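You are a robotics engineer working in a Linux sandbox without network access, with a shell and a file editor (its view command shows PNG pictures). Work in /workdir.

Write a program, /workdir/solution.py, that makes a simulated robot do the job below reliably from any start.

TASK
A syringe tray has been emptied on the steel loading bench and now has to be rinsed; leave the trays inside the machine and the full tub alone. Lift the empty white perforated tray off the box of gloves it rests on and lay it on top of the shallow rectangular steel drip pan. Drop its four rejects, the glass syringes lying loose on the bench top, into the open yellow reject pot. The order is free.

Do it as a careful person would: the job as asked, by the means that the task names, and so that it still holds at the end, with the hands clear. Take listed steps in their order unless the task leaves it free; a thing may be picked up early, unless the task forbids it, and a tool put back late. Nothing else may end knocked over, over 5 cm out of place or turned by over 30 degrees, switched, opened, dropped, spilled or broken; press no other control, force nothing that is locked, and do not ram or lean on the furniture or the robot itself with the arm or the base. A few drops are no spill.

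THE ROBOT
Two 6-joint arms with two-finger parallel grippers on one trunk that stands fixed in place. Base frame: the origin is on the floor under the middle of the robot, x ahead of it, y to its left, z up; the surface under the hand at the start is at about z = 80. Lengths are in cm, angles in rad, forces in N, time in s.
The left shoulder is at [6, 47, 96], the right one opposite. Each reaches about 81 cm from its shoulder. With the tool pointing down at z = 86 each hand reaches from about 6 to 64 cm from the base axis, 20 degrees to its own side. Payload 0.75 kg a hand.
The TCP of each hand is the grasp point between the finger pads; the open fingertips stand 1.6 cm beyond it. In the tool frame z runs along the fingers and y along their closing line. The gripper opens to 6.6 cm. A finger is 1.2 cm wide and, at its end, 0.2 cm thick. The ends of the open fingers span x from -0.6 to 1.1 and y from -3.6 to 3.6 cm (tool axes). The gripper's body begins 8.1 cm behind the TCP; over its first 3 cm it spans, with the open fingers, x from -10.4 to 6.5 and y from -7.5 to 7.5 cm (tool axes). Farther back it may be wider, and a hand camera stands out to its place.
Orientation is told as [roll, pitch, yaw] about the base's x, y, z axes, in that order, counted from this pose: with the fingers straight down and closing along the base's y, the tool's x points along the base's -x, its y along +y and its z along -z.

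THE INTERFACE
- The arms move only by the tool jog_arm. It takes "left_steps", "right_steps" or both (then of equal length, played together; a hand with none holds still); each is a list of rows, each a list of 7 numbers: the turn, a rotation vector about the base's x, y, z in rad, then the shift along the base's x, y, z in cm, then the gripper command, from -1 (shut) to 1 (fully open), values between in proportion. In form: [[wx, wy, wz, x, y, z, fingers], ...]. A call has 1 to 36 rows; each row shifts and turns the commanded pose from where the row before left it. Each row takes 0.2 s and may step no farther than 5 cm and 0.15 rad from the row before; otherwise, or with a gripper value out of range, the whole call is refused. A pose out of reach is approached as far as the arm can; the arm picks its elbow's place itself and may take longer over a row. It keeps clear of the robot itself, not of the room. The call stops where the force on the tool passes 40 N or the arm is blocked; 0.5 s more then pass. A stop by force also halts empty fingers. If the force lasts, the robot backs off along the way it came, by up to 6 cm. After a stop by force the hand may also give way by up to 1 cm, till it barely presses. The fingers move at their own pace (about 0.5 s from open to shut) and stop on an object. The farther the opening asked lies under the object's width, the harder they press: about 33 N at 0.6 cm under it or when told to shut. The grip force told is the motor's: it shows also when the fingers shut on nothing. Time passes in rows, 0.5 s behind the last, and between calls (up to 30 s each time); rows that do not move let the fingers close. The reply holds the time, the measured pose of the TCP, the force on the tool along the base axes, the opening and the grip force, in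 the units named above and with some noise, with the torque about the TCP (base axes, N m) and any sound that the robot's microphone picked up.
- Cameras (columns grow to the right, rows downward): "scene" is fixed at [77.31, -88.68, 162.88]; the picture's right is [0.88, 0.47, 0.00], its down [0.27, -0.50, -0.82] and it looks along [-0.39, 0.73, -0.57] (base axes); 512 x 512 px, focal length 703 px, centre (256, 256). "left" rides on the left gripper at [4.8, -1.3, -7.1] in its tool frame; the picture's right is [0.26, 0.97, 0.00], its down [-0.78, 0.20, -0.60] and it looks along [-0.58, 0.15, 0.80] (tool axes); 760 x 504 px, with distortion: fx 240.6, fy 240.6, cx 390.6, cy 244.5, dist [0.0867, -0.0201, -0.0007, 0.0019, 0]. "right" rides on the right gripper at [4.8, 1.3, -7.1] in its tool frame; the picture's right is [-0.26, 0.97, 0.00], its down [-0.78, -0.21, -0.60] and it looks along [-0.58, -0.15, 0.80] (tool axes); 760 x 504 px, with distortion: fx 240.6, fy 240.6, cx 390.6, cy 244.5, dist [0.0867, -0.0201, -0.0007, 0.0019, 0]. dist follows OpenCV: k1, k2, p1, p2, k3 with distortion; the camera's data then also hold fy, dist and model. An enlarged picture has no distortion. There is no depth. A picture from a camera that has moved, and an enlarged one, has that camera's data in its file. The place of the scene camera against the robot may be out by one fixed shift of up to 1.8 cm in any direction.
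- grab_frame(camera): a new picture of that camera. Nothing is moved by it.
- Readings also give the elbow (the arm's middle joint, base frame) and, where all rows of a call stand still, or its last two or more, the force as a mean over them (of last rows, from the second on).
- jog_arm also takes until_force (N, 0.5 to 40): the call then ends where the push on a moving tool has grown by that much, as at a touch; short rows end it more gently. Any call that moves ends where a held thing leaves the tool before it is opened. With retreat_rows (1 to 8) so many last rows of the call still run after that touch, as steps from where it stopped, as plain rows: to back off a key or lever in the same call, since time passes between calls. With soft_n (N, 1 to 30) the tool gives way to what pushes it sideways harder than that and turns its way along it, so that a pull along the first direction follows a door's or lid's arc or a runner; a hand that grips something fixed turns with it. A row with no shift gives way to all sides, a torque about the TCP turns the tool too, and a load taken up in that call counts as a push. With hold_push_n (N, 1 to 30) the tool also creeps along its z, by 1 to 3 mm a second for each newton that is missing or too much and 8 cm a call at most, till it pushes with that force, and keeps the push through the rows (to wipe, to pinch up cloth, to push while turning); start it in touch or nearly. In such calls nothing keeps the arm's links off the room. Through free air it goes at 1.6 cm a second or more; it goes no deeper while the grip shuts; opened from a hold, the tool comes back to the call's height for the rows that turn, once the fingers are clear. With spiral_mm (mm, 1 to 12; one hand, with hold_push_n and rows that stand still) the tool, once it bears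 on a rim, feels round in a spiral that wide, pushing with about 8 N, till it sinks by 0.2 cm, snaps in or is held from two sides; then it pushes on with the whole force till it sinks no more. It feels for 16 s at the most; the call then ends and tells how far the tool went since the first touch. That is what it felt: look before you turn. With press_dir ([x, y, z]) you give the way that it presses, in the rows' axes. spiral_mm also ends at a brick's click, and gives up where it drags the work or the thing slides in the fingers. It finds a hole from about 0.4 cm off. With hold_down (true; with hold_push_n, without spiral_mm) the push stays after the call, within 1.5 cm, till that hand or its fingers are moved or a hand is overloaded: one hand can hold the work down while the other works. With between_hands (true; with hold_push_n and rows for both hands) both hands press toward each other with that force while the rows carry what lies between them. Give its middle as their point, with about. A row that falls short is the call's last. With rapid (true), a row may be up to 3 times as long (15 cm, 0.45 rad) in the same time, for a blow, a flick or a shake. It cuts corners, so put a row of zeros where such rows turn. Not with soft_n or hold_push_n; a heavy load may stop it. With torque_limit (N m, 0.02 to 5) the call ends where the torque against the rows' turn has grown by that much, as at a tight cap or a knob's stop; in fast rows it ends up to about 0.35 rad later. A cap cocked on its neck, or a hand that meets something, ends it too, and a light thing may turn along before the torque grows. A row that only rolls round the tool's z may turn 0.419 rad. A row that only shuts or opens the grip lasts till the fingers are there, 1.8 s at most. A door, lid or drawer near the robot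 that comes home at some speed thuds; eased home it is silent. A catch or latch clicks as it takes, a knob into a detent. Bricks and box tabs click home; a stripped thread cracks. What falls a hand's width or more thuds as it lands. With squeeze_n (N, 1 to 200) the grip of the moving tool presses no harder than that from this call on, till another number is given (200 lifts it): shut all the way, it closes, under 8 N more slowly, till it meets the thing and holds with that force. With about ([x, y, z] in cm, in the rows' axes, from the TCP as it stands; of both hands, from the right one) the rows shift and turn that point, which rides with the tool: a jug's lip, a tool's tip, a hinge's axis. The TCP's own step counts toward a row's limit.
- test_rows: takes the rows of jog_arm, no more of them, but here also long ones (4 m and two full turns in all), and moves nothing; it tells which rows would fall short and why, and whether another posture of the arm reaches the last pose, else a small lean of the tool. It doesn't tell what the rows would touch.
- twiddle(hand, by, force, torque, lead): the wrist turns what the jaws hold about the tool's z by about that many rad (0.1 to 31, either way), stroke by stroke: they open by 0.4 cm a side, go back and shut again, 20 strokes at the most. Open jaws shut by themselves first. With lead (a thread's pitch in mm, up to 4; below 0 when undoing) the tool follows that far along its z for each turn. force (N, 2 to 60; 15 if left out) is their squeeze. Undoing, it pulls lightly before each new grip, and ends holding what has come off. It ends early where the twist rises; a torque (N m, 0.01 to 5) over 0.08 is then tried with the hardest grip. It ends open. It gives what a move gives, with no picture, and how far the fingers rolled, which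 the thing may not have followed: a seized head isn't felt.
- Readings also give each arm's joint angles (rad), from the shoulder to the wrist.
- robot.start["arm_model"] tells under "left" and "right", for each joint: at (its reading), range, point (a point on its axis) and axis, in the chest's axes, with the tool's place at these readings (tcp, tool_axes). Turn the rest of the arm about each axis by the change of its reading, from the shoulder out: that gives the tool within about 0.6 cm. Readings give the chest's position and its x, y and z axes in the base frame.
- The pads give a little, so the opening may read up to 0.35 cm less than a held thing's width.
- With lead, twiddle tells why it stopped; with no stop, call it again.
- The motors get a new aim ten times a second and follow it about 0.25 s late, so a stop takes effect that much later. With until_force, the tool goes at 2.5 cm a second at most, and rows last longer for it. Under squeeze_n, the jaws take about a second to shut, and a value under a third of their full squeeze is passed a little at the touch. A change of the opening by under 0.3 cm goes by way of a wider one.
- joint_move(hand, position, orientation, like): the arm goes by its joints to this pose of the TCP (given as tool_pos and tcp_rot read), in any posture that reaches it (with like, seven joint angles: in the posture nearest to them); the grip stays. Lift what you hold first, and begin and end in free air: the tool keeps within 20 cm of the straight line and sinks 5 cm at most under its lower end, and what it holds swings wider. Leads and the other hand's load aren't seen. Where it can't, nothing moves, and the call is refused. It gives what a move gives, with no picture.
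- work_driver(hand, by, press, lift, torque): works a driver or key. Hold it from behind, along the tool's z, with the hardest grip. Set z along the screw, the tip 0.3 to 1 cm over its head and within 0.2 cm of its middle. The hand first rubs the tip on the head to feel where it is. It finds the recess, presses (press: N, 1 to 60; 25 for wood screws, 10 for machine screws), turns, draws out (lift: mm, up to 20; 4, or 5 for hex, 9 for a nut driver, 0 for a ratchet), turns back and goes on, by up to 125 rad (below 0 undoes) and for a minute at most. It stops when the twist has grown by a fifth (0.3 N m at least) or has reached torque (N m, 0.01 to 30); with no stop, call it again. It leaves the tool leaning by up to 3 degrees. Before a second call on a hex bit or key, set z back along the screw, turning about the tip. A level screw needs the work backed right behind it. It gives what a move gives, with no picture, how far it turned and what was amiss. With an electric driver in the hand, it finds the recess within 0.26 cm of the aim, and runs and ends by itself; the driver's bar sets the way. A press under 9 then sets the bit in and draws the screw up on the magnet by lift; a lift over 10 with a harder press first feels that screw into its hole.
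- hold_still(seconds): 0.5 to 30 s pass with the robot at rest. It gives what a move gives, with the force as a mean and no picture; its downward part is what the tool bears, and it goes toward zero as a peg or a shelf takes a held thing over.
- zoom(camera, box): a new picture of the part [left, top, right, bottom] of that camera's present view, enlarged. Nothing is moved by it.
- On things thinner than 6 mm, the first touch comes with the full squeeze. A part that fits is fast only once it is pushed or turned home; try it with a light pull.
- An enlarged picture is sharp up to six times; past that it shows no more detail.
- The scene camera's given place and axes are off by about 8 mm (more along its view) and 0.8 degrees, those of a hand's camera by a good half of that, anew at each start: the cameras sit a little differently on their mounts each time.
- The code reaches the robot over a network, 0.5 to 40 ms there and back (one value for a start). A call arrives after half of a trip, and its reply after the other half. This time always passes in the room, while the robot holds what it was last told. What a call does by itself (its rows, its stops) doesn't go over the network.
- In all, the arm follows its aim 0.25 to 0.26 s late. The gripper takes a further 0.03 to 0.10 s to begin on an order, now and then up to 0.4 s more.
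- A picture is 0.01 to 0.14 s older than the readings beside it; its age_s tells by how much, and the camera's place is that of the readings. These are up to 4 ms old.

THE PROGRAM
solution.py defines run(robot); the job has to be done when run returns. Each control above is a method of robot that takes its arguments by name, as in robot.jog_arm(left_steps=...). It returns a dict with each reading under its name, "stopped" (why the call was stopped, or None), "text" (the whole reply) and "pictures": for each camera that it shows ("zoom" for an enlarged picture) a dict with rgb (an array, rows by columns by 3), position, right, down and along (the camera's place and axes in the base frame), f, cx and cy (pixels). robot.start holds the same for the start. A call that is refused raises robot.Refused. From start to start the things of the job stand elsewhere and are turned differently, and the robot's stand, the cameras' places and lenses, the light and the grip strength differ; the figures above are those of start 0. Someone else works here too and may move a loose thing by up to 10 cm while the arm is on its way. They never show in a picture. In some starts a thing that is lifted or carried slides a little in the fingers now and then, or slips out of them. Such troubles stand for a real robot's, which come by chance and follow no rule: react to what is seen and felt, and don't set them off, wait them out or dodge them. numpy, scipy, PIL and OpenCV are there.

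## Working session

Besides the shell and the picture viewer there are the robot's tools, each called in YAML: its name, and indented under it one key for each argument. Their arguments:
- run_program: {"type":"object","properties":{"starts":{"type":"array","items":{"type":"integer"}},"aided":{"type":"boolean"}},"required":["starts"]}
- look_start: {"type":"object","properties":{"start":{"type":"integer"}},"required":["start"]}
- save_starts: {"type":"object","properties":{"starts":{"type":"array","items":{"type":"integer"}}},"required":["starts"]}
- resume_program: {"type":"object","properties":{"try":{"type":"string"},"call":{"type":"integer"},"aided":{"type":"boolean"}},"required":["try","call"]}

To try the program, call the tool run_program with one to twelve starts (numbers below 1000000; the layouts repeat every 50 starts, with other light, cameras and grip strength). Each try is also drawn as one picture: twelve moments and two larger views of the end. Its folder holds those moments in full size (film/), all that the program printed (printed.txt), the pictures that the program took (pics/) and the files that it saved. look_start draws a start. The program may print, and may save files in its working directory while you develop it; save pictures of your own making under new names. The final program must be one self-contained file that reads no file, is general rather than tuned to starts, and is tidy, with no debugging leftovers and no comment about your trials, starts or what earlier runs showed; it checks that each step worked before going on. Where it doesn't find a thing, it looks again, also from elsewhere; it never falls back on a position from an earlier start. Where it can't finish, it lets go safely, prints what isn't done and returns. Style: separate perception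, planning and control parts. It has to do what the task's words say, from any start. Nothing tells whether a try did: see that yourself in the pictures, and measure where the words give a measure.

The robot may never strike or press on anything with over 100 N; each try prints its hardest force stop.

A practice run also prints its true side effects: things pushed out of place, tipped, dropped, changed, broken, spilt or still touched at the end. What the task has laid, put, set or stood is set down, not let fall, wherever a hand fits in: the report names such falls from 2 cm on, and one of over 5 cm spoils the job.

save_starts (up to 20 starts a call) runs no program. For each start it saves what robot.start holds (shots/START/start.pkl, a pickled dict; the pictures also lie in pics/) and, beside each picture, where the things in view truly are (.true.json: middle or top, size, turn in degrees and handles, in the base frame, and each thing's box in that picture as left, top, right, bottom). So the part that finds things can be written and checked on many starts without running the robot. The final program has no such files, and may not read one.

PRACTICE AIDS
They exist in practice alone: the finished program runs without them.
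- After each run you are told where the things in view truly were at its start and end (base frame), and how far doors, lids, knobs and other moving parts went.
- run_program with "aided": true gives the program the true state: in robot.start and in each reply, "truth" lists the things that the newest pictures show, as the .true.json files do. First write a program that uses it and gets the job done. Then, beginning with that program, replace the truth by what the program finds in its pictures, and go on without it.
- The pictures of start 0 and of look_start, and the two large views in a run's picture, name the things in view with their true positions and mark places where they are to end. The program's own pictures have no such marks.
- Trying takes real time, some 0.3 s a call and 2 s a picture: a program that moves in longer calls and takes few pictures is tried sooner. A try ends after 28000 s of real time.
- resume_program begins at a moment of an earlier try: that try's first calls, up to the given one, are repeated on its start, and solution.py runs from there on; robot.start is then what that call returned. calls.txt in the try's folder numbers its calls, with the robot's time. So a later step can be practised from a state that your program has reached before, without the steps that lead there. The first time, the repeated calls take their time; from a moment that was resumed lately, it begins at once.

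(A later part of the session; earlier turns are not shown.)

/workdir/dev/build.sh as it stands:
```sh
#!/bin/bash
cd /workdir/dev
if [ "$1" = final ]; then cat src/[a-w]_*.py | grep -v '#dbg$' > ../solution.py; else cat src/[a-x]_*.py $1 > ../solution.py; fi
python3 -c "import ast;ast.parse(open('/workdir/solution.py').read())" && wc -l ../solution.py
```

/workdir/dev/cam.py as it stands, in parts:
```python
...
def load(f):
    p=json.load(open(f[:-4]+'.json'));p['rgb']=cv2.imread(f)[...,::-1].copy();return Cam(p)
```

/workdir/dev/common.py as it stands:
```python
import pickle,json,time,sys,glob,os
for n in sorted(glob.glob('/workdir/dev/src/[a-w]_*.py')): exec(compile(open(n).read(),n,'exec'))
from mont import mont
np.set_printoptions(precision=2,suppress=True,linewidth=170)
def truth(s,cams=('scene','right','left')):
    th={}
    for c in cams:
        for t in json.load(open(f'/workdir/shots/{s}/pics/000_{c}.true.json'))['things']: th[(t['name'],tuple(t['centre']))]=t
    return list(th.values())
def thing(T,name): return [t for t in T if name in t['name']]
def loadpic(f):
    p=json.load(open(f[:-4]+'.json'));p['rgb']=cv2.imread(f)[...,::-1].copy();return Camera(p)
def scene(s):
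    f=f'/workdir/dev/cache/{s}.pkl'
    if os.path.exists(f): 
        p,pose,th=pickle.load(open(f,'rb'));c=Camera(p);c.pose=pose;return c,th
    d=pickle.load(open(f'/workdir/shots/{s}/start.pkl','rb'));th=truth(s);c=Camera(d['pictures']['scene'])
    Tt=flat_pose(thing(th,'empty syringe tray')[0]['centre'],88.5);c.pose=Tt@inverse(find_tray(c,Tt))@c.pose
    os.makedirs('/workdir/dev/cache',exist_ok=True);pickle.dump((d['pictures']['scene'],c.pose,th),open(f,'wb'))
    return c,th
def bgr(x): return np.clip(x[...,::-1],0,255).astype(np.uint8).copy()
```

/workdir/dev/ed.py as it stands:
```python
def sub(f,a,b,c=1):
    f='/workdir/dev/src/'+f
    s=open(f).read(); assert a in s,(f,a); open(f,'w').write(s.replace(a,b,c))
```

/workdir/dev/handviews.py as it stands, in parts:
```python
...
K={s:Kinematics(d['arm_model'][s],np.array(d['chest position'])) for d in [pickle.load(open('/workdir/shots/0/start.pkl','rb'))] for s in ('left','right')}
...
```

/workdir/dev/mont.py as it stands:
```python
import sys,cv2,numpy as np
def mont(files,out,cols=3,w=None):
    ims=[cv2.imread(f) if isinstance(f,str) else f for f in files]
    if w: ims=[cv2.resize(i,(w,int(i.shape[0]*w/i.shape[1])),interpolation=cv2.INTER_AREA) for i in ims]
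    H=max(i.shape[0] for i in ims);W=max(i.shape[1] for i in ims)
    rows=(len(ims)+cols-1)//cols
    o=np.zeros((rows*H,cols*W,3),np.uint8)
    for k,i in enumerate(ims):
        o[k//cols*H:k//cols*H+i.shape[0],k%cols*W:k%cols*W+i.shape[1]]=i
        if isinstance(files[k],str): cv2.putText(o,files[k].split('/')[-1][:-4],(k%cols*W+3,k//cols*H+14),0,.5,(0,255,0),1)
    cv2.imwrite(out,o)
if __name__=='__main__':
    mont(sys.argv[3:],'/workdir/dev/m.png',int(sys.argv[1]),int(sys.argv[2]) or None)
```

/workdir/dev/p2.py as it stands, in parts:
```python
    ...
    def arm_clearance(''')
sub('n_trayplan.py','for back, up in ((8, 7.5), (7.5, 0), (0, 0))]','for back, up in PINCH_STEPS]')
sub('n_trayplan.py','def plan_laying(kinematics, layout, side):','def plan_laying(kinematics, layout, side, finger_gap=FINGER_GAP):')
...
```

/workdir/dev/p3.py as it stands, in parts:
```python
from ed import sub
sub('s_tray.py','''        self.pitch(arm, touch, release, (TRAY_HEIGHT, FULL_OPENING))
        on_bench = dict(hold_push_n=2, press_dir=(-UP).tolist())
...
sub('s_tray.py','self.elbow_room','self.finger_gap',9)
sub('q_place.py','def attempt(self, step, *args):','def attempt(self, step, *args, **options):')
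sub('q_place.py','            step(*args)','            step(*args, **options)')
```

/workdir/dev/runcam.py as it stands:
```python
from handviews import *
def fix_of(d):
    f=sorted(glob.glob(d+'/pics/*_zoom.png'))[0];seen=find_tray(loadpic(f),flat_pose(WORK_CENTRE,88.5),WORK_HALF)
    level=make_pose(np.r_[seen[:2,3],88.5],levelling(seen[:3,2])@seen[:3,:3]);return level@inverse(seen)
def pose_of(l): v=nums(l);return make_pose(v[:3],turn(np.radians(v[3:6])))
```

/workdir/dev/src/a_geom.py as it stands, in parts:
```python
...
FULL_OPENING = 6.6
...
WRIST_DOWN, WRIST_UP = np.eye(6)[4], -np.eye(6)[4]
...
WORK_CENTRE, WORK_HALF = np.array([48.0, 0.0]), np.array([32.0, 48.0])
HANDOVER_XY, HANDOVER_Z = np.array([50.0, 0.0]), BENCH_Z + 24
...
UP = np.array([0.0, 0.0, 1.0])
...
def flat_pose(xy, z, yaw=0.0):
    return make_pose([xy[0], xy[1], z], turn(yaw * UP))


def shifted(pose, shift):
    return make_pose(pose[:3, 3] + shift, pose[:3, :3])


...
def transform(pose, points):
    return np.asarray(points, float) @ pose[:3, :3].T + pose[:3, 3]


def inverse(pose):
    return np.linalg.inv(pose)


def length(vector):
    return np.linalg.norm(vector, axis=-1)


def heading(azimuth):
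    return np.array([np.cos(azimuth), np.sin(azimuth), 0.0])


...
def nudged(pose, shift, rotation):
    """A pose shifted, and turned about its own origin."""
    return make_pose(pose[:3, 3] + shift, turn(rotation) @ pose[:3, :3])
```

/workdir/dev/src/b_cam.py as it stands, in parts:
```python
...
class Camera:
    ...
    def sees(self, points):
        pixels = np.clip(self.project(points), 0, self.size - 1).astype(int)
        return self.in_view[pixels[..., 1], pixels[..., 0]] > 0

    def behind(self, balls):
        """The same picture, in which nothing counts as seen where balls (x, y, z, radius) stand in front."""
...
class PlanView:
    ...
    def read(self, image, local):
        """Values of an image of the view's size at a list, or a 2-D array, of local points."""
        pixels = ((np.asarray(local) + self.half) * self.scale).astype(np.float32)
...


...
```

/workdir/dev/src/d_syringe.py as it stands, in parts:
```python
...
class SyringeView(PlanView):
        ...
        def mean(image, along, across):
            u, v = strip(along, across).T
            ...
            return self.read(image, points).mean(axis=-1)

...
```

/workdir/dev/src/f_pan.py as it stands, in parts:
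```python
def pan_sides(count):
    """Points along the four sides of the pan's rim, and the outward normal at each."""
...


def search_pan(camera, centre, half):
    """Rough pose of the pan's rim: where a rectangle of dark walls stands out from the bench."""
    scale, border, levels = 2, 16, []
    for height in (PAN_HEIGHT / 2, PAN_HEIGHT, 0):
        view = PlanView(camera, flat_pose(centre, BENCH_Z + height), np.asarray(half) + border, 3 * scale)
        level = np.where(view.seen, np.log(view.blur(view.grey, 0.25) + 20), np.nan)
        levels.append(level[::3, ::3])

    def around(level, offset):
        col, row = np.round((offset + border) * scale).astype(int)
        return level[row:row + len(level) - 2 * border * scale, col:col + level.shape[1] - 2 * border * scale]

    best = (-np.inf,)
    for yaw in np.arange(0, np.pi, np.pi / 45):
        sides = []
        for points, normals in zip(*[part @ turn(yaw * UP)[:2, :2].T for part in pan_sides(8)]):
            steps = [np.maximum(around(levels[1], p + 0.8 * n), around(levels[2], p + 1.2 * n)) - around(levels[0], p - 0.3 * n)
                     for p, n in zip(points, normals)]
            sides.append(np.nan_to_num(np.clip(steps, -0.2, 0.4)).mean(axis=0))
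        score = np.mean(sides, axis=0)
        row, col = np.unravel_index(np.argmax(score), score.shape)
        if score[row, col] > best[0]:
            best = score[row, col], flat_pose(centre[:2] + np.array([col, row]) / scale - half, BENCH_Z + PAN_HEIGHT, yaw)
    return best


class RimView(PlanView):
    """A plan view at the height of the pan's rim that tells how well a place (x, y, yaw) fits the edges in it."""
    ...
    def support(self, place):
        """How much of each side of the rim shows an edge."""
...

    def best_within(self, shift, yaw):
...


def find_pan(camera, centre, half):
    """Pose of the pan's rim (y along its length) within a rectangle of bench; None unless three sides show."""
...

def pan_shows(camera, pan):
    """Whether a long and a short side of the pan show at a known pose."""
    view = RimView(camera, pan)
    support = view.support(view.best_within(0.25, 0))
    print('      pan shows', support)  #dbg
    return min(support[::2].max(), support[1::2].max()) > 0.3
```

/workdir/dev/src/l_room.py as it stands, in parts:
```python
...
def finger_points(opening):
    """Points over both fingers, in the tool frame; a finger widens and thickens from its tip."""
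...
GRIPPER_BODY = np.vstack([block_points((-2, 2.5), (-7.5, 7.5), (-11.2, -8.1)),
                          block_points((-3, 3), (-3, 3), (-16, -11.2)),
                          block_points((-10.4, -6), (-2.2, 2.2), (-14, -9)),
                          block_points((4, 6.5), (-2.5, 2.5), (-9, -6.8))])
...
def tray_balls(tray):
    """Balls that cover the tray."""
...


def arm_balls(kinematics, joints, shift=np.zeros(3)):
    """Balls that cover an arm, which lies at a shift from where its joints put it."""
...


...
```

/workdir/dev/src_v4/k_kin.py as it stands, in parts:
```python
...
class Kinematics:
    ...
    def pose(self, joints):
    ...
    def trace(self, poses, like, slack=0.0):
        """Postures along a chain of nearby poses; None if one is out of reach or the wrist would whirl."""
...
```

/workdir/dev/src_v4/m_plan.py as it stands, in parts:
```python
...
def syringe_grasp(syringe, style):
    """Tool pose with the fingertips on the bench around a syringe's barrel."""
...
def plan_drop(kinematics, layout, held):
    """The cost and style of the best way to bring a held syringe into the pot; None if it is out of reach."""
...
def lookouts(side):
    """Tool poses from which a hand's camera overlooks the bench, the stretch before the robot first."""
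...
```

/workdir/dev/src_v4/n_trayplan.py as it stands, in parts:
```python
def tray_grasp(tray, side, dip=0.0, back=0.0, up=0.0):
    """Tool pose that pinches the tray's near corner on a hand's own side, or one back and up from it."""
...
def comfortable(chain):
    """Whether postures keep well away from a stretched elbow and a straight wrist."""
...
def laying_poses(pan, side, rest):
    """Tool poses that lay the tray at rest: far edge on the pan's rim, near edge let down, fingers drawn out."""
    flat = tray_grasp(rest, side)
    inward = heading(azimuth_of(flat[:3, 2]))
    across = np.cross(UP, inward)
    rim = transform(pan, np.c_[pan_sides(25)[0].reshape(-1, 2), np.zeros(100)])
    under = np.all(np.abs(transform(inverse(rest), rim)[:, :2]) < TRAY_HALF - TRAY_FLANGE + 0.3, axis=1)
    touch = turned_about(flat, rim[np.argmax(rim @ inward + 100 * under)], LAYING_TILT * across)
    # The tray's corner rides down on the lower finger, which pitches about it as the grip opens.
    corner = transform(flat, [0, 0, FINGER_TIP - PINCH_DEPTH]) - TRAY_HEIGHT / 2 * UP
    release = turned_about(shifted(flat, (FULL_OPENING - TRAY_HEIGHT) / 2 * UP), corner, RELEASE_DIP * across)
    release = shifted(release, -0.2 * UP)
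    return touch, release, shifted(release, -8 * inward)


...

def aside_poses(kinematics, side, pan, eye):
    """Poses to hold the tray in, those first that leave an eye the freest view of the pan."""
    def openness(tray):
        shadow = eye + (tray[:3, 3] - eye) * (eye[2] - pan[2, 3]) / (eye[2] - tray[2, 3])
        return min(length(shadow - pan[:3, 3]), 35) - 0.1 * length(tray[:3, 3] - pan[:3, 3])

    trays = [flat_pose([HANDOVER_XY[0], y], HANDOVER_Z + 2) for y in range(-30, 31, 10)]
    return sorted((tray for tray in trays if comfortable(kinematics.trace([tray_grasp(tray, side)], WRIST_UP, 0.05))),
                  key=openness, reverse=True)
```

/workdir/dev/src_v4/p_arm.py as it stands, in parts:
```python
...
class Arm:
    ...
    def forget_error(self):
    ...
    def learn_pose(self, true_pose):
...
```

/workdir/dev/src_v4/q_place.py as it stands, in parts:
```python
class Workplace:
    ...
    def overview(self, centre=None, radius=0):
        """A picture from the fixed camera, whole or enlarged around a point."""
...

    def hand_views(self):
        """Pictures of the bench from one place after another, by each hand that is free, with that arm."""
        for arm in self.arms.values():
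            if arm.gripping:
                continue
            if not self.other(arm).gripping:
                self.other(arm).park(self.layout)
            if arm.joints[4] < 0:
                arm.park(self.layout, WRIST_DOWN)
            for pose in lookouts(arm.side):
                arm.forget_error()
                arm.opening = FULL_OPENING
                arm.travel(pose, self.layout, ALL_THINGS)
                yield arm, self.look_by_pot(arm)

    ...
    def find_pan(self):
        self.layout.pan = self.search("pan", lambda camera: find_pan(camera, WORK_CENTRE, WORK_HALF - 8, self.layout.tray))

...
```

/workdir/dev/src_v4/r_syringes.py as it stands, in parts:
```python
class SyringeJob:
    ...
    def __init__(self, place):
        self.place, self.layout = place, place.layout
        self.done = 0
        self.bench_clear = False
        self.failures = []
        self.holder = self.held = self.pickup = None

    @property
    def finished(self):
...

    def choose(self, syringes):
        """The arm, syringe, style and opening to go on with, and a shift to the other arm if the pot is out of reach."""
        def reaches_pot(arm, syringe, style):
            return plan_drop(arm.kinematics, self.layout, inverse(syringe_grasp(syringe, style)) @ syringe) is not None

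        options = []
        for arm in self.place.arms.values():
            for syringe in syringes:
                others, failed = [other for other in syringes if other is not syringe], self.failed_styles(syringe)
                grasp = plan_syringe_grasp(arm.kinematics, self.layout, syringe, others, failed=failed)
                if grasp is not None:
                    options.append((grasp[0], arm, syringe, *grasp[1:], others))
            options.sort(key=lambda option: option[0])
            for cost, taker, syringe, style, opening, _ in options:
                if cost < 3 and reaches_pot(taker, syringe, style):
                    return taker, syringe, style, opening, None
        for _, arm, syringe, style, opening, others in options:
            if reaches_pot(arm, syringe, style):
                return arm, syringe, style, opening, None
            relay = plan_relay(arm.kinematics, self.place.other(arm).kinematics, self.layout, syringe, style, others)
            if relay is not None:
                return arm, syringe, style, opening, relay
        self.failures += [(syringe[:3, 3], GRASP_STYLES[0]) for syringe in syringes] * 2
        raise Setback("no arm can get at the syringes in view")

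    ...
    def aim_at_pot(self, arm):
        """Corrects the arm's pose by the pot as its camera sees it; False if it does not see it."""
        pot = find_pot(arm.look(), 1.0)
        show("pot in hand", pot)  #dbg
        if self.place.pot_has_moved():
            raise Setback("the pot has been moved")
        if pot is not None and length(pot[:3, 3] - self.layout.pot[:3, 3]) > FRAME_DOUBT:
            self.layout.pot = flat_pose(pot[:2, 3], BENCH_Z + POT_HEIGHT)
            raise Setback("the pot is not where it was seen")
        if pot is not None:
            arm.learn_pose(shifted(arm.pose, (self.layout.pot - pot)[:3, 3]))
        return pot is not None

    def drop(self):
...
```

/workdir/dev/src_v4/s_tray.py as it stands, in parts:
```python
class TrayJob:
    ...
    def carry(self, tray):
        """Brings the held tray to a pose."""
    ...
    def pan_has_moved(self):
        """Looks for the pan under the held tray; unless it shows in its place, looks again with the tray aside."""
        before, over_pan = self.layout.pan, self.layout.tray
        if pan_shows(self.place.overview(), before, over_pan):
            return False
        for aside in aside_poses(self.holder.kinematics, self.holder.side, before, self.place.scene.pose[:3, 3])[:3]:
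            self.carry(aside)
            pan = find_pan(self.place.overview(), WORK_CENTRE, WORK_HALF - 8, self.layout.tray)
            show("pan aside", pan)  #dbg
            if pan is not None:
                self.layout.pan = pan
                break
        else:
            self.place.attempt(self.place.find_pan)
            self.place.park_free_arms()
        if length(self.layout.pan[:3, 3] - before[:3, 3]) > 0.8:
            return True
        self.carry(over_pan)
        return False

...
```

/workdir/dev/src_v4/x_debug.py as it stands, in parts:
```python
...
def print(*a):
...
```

View /workdir/dev/m.png

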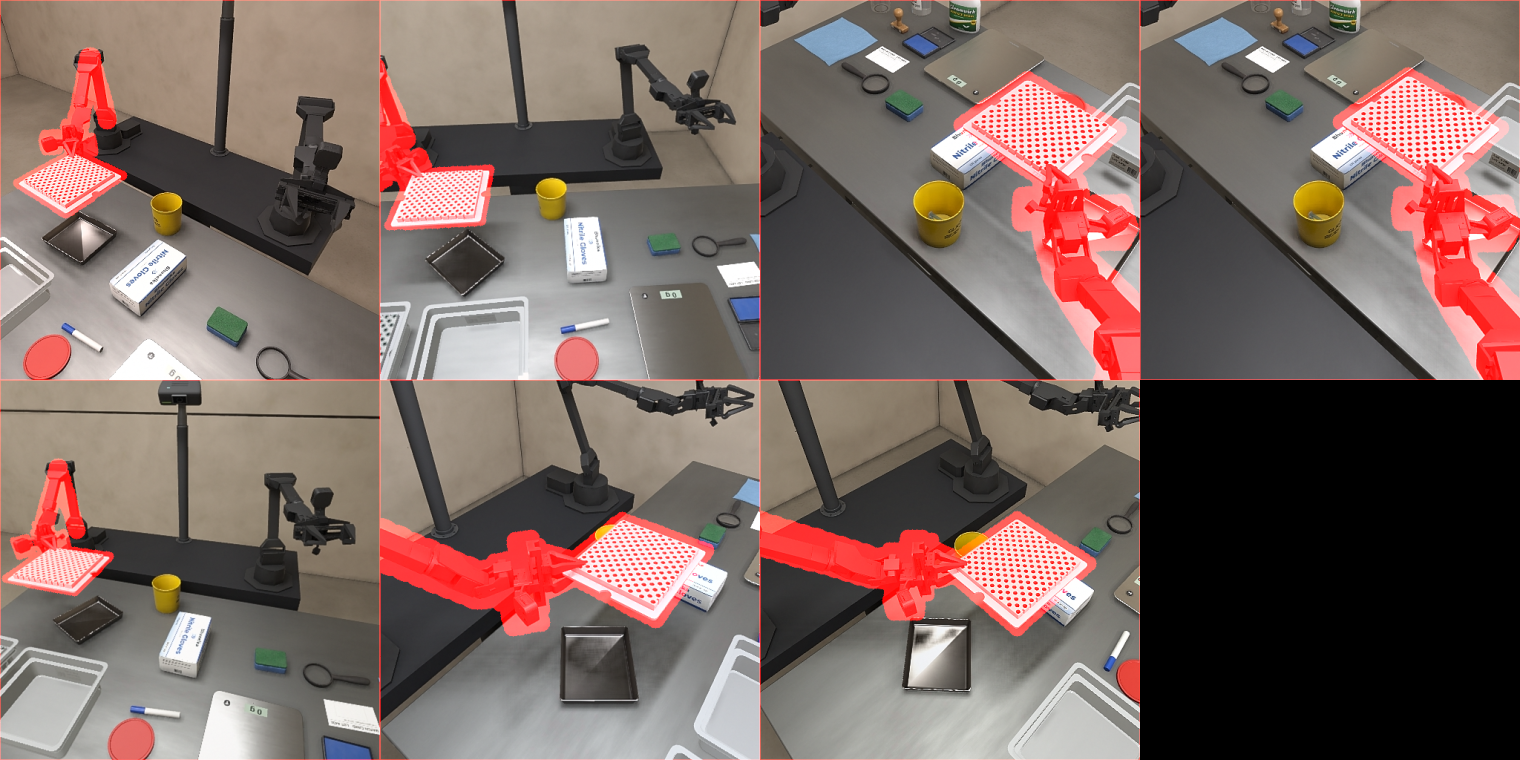

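```bash
cd /workdir/dev; cat > t32.py <<'E'
from runcam import *
import common
common.print=lambda *a:None
ims=[];rng=np.random.default_rng(0);fp=[]
def sc(c2,p):
    v=RimView(c2,p);u=v.support(v.best_within(.25,0));vis=c2.sees(transform(p,np.dstack([pan_sides(24)[0],np.zeros((4,24))]))).mean(axis=1)
    return min(u[::2].max(),u[1::2].max()),u.sum()/max(vis.sum(),.01),vis
for d,f,l,s,fix in pickle.load(open('P.pkl','rb')):
    c=loadpic(f);c.pose=fix@c.pose;k=K['right' if s['side']=='r' else 'left']
    c2=c.behind(np.vstack([tray_balls(s['tray']),arm_balls(k,s[s['side']],s['err'][:3])]))
    if 'shows' in l:
        o=[]
        for i in range(100):
            p=nudged(s['pan'],heading(rng.uniform(0,7))*rng.uniform(3,10),UP*rng.normal()*.2*(i%2));o.append(sc(c2,p)[:2])
        o=np.array(o);a=sc(c2,s['pan']);print(f[14:28],np.array(a[:2]),a[2],np.sort(o[o[:,0]>.2][:,1])[-3:])
E
python3 t32.py
```

```text
018_start1022/ [0.3  0.74] [0.12 0.   0.58 1.  ] [0.3  0.37]
018_start1024/ [0.56 0.9 ] [0.62 1.   0.17 0.  ] [0.42 0.5  0.51]
018_start1025/ [0.61 0.76] [0.12 0.   0.71 0.83] [0.27]
018_start1026/ [0.59 0.84] [0.83 0.75 0.   0.  ] [0.3  0.34 0.37]
018_start1027/ [0.35 0.85] [0.   0.   0.46 1.  ] []
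018_start1029/ [0.57 0.76] [0.79 0.   0.33 1.  ] [0.42 0.51 0.58]
018_start1031/ [0.53 0.77] [1.   1.   0.29 0.33] [0.38 0.39 0.39]
018_start1032/ [0.52 0.75] [0.33 0.46 1.   1.  ] [0.28 0.29 0.31]
018_start33/pi [0.5  0.75] [0.71 0.21 0.   0.75] [0.26]
018_start34/pi [0.42 0.81] [0.   0.   0.62 0.71] []
018_start35/pi [0.6  0.81] [0.   0.   0.75 0.79] []
018_start6/pic [0.9  0.91] [1.   1.   0.5  0.21] [0.38 0.4  0.6 ]
019_start2000/ [0.85 0.92] [0.96 0.   0.   0.92] [0.23 0.29 0.35]
019_start2001/ [0.25 0.84] [0.38 0.   0.08 1.  ] [0.29]
019_start2002/ [0.36 0.84] [0.   0.42 0.67 0.42] []
019_start2003/ [0.92 0.95] [1.   0.46 0.29 1.  ] [0.4  0.42 0.48]
019_start2004/ [0.56 0.83] [1.   0.71 0.   0.  ] [0.35 0.37 0.41]
019_start2005/ [0.6  0.85] [0.17 1.   0.67 0.  ] [0.42 0.48 0.49]
019_start2005/ [0.16 0.87] [0.17 1.   0.   0.  ] [0.35 0.38 0.4 ]
019_start2005/ [0.6  0.86] [0.   1.   0.71 0.  ] [0.35]
019_start2007/ [0.45 0.88] [0.12 0.   0.5  1.  ] []
019_start2008/ [0.9  0.95] [1.   1.   0.58 0.46] [0.44 0.47 0.52]
019_start36/pi [0.64 0.69] [1.   0.33 0.25 1.  ] [0.33 0.35 0.44]
019_start37/pi [0.32 0.9 ] [0.42 0.   0.29 1.  ] [0.4  0.42 0.48]
019_start38/pi [0.22 0.75] [0.04 0.   0.42 0.83] []
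019_start39/pi [0.17 0.88] [0.17 0.   0.17 0.46] []
```

```bash
cd /workdir/dev; cat > /tmp/e.py <<'E'
from ed import sub
s=open('src/f_pan.py').read()
a=s.index('def pan_shows')
s=s[:a]+'''def pan_shows(camera, pan):
    """Whether the rim shows at a known pose wherever it is in sight, on a long and a short side at least."""
    view = RimView(camera, pan)
    support, in_sight = view.support(view.best_within(0.25, 0)), camera.sees(rim_points(pan)).mean()
    print('      pan shows', support, support.mean() / max(in_sight, 0.01))  #dbg
    return min(support[::2].max(), support[1::2].max()) > 0.15 and support.mean() > 0.63 * in_sight


'''
s=s.replace('''def search_pan(''','''def rim_points(pan):
    points = pan_sides(24)[0].reshape(-1, 2)
    return transform(pan, np.c_[points, np.zeros(len(points))])


def search_pan(''')
open('src/f_pan.py','w').write(s)
sub('n_trayplan.py','''    rim = transform(pan, np.c_[pan_sides(25)[0].reshape(-1, 2), np.zeros(100)])
''','''    rim = rim_points(pan)
''')
s=open('src/n_trayplan.py').read()
a=s.index('def aside_poses')
s=s[:a]+'''def aside_poses(kinematics, side, pan, camera):
    """Poses to hold the tray in, those first that leave a camera the freest view of the pan and around it."""
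    area, options = np.vstack([rim_points(pan @ np.diag([size, size, 1, 1])) for size in (0.5, 1, 1.6)]), []
    for x, y, higher in itertools.product((46, 54), range(-36, 37, 9), (2, 12)):
        tray = flat_pose([x, y], HANDOVER_Z + higher)
        chain = kinematics.trace([tray_grasp(tray, side)], WRIST_UP, 0.05)
        if comfortable(chain):
            openness = camera.behind(np.vstack([tray_balls(tray), arm_balls(kinematics, chain[0])])).sees(area).mean()
            options.append((0.002 * length(tray[:3, 3] - pan[:3, 3]) - openness, tray))
    return [tray for _, tray in sorted(options, key=lambda option: option[0])]


'''
open('src/n_trayplan.py','w').write(s)
sub('q_place.py','''    def hand_views(self):''','''    def obstructions(self, eye):
        """Balls that cover the tray and the arms, but for an arm that has the eye at its hand."""
        return np.vstack([tray_balls(self.layout.tray)] + [arm_balls(arm.kinematics, arm.joints, arm.error[0])
                                                           for arm in self.arms.values() if length(arm.pose[:3, 3] - eye) > 12])

    def unobstructed(self, camera):
        return camera.behind(self.obstructions(camera.pose[:3, 3]))

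    def hand_views(self):''')
sub('q_place.py','''            for pose in lookouts(arm.side):
''','''            for pose in lookouts(arm.side):
                hand = transform(pose, np.vstack([GRIPPER_BODY, finger_points(FULL_OPENING)]))
                if cKDTree(self.obstructions(arm.pose[:3, 3])[:, :3]).query(hand)[0].min() < 8:
                    continue
''')
sub('q_place.py','''lambda camera: find_pan(camera, WORK_CENTRE, WORK_HALF - 8, self.layout.tray))''','''lambda camera: find_pan(self.unobstructed(camera), WORK_CENTRE, WORK_HALF - 8))''')
sub('s_tray.py','''        if pan_shows(self.place.overview(), before, over_pan):
            return False
        for aside in aside_poses(self.holder.kinematics, self.holder.side, before, self.place.scene.pose[:3, 3])[:3]:
            self.carry(aside)
            pan = find_pan(self.place.overview(), WORK_CENTRE, WORK_HALF - 8, self.layout.tray)
''','''        camera = self.place.overview()
        if pan_shows(self.place.unobstructed(camera), before):
            return False
        for aside in aside_poses(self.holder.kinematics, self.holder.side, before, camera)[:6:2]:
            self.carry(aside)
            pan = find_pan(self.place.unobstructed(self.place.overview()), WORK_CENTRE, WORK_HALF - 8)
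''')
# drop: remember where each arm found the pot
sub('r_syringes.py','''        self.holder = self.held = self.pickup = None
''','''        self.holder = self.held = self.pickup = None
        self.errors_at_pot = {side: np.zeros(3) for side in place.arms}
''')
sub('r_syringes.py','''    def choose(self, syringes):''','''    def drop_plan(self, arm, held):
        """An arm's way into the pot, allowing for the error that it was last found to have there."""
        layout = copy.copy(self.layout)
        layout.pot = shifted(layout.pot, -self.errors_at_pot[arm.side])
        return plan_drop(arm.kinematics, layout, held)

    def choose(self, syringes):''')
sub('r_syringes.py','''return plan_drop(arm.kinematics, self.layout, inverse(syringe_grasp(syringe, style)) @ syringe) is not None''','''return self.drop_plan(arm, inverse(syringe_grasp(syringe, style)) @ syringe) is not None''')
sub('r_syringes.py','''        arm.forget_error()
        plan = plan_drop(arm.kinematics, self.layout, self.held)
''','''        arm.error = self.errors_at_pot[arm.side], np.zeros(3)
        plan = self.drop_plan(arm, self.held)
''')
sub('r_syringes.py','''            arm.learn_pose(shifted(arm.pose, (self.layout.pot - pot)[:3, 3]))
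''','''            arm.learn_pose(shifted(arm.pose, (self.layout.pot - pot)[:3, 3]))
            self.errors_at_pot[arm.side] = arm.error[0]
''')
E
PYTHONPATH=. python3 /tmp/e.py; cat > t33.py <<'E'
from runcam import *
import common
common.print=lambda *a:None
for d,f,l,s,fix in pickle.load(open('P.pkl','rb')):
    c=loadpic(f);c.pose=fix@c.pose;side='right' if s['side']=='r' else 'left';k=K[side]
    if 'shows' in l:
        t=time.time();A=aside_poses(k,side,s['pan'],c);o=[]
        for a in A[:6:2]:
            j=k.trace([tray_grasp(a,side)],WRIST_UP)[0];o.append((a[:3,3].astype(int).tolist(),round(float(c.behind(np.vstack([tray_balls(a),arm_balls(k,j)])).sees(rim_points(s['pan'])).mean()),2)))
        print(f[14:28],side[0],c.pose[:3,3].round(),o,round(time.time()-t,1))
E
python3 t33.py
```

```text
018_start1022/ r [ 81. -49. 150.] [([46, 9, 106], 1.0), ([54, 0, 116], 1.0), ([54, 18, 106], 1.0)] 0.3
018_start1024/ r [ 93.  72. 166.] [([54, -18, 106], 1.0), ([54, -27, 106], 1.0), ([54, -9, 116], 1.0)] 0.2
018_start1025/ r [120.  14. 168.] [([46, -18, 106], 1.0), ([46, -27, 106], 1.0), ([46, 0, 106], 1.0)] 0.2
018_start1026/ r [ 40.  65. 171.] [([54, -27, 106], 1.0), ([54, -36, 106], 1.0), ([54, -18, 116], 1.0)] 0.3
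018_start1027/ r [ 49. -64. 159.] [([46, 0, 106], 1.0), ([46, 9, 106], 1.0), ([54, 0, 116], 1.0)] 0.3
018_start1029/ r [ 91. -72. 175.] [([54, 9, 106], 1.0), ([54, 18, 106], 1.0), ([54, 0, 116], 1.0)] 0.3
018_start1031/ l [ 38.  98. 174.] [([46, -18, 106], 1.0), ([46, -9, 116], 1.0), ([46, 0, 116], 1.0)] 0.3
018_start1032/ l [116.  13. 155.] [([46, -27, 106], 1.0), ([46, -18, 106], 1.0), ([46, 9, 106], 1.0)] 0.2
018_start33/pi r [ 91. -28. 156.] [([46, 18, 106], 1.0), ([54, 9, 116], 1.0), ([46, 18, 116], 1.0)] 0.1
018_start34/pi r [ 60. -58. 157.] [([46, 0, 116], 1.0), ([46, 18, 106], 1.0), ([46, 9, 116], 1.0)] 0.2
018_start35/pi r [107. -23. 148.] [([54, 9, 106], 1.0), ([46, 0, 106], 1.0), ([46, -9, 116], 1.0)] 0.2
018_start6/pic r [ 88.  73. 171.] [([54, -27, 106], 1.0), ([54, -36, 106], 1.0), ([54, -18, 116], 1.0)] 0.1
019_start2000/ r [  3.  79. 177.] [([54, -18, 106], 1.0), ([54, -27, 106], 1.0), ([46, -9, 116], 1.0)] 0.1
019_start2001/ r [ 89.  -4. 165.] [([46, 9, 106], 1.0), ([46, 18, 106], 1.0), ([46, 18, 116], 1.0)] 0.2
019_start2002/ r [ 82. -30. 158.] [([46, 18, 106], 1.0), ([54, 9, 116], 1.0), ([46, 18, 116], 1.0)] 0.3
019_start2003/ l [ 62.  92. 179.] [([46, -18, 106], 1.0), ([54, -9, 116], 1.0), ([46, -18, 116], 1.0)] 0.3
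019_start2004/ l [103.  27. 159.] [([46, -9, 106], 1.0), ([46, -18, 106], 1.0), ([54, -9, 116], 1.0)] 0.2
019_start2005/ r [-12. -37. 171.] [([54, -27, 116], 0.9), ([54, -18, 116], 0.83), ([46, -36, 116], 0.74)] 0.2
019_start2005/ r [-12. -37. 171.] [([54, -27, 116], 0.9), ([54, -18, 116], 0.83), ([46, -36, 116], 0.74)] 0.2
019_start2005/ r [-12. -37. 171.] [([54, -27, 116], 0.9), ([54, -18, 116], 0.83), ([46, -36, 116], 0.74)] 0.2
019_start2007/ r [ 89.  44. 178.] [([46, -27, 106], 1.0), ([46, -18, 116], 1.0), ([46, -36, 106], 1.0)] 0.2
019_start2008/ r [ 23.  85. 178.] [([46, -27, 106], 1.0), ([46, -36, 106], 1.0), ([46, -18, 116], 1.0)] 0.3
019_start36/pi r [117.  43. 154.] [([46, -18, 106], 1.0), ([54, -27, 106], 1.0), ([54, -36, 106], 1.0)] 0.3
019_start37/pi r [ 98. -34. 143.] [([46, -9, 106], 1.0), ([46, 0, 106], 1.0), ([46, -27, 106], 1.0)] 0.2
019_start38/pi r [ 73. -53. 154.] [([46, 9, 106], 1.0), ([54, 0, 116], 1.0), ([54, 18, 106], 1.0)] 0.3
019_start39/pi r [ 77. -35. 169.] [([46, 18, 106], 1.0), ([46, 18, 116], 1.0), ([54, 18, 106], 1.0)] 0.3
```

```bash
cd /workdir/dev; ./build.sh; python3 -c "import ast;ast.parse(open('/workdir/solution.py').read())"
```

```text
1665 ../solution.py
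```

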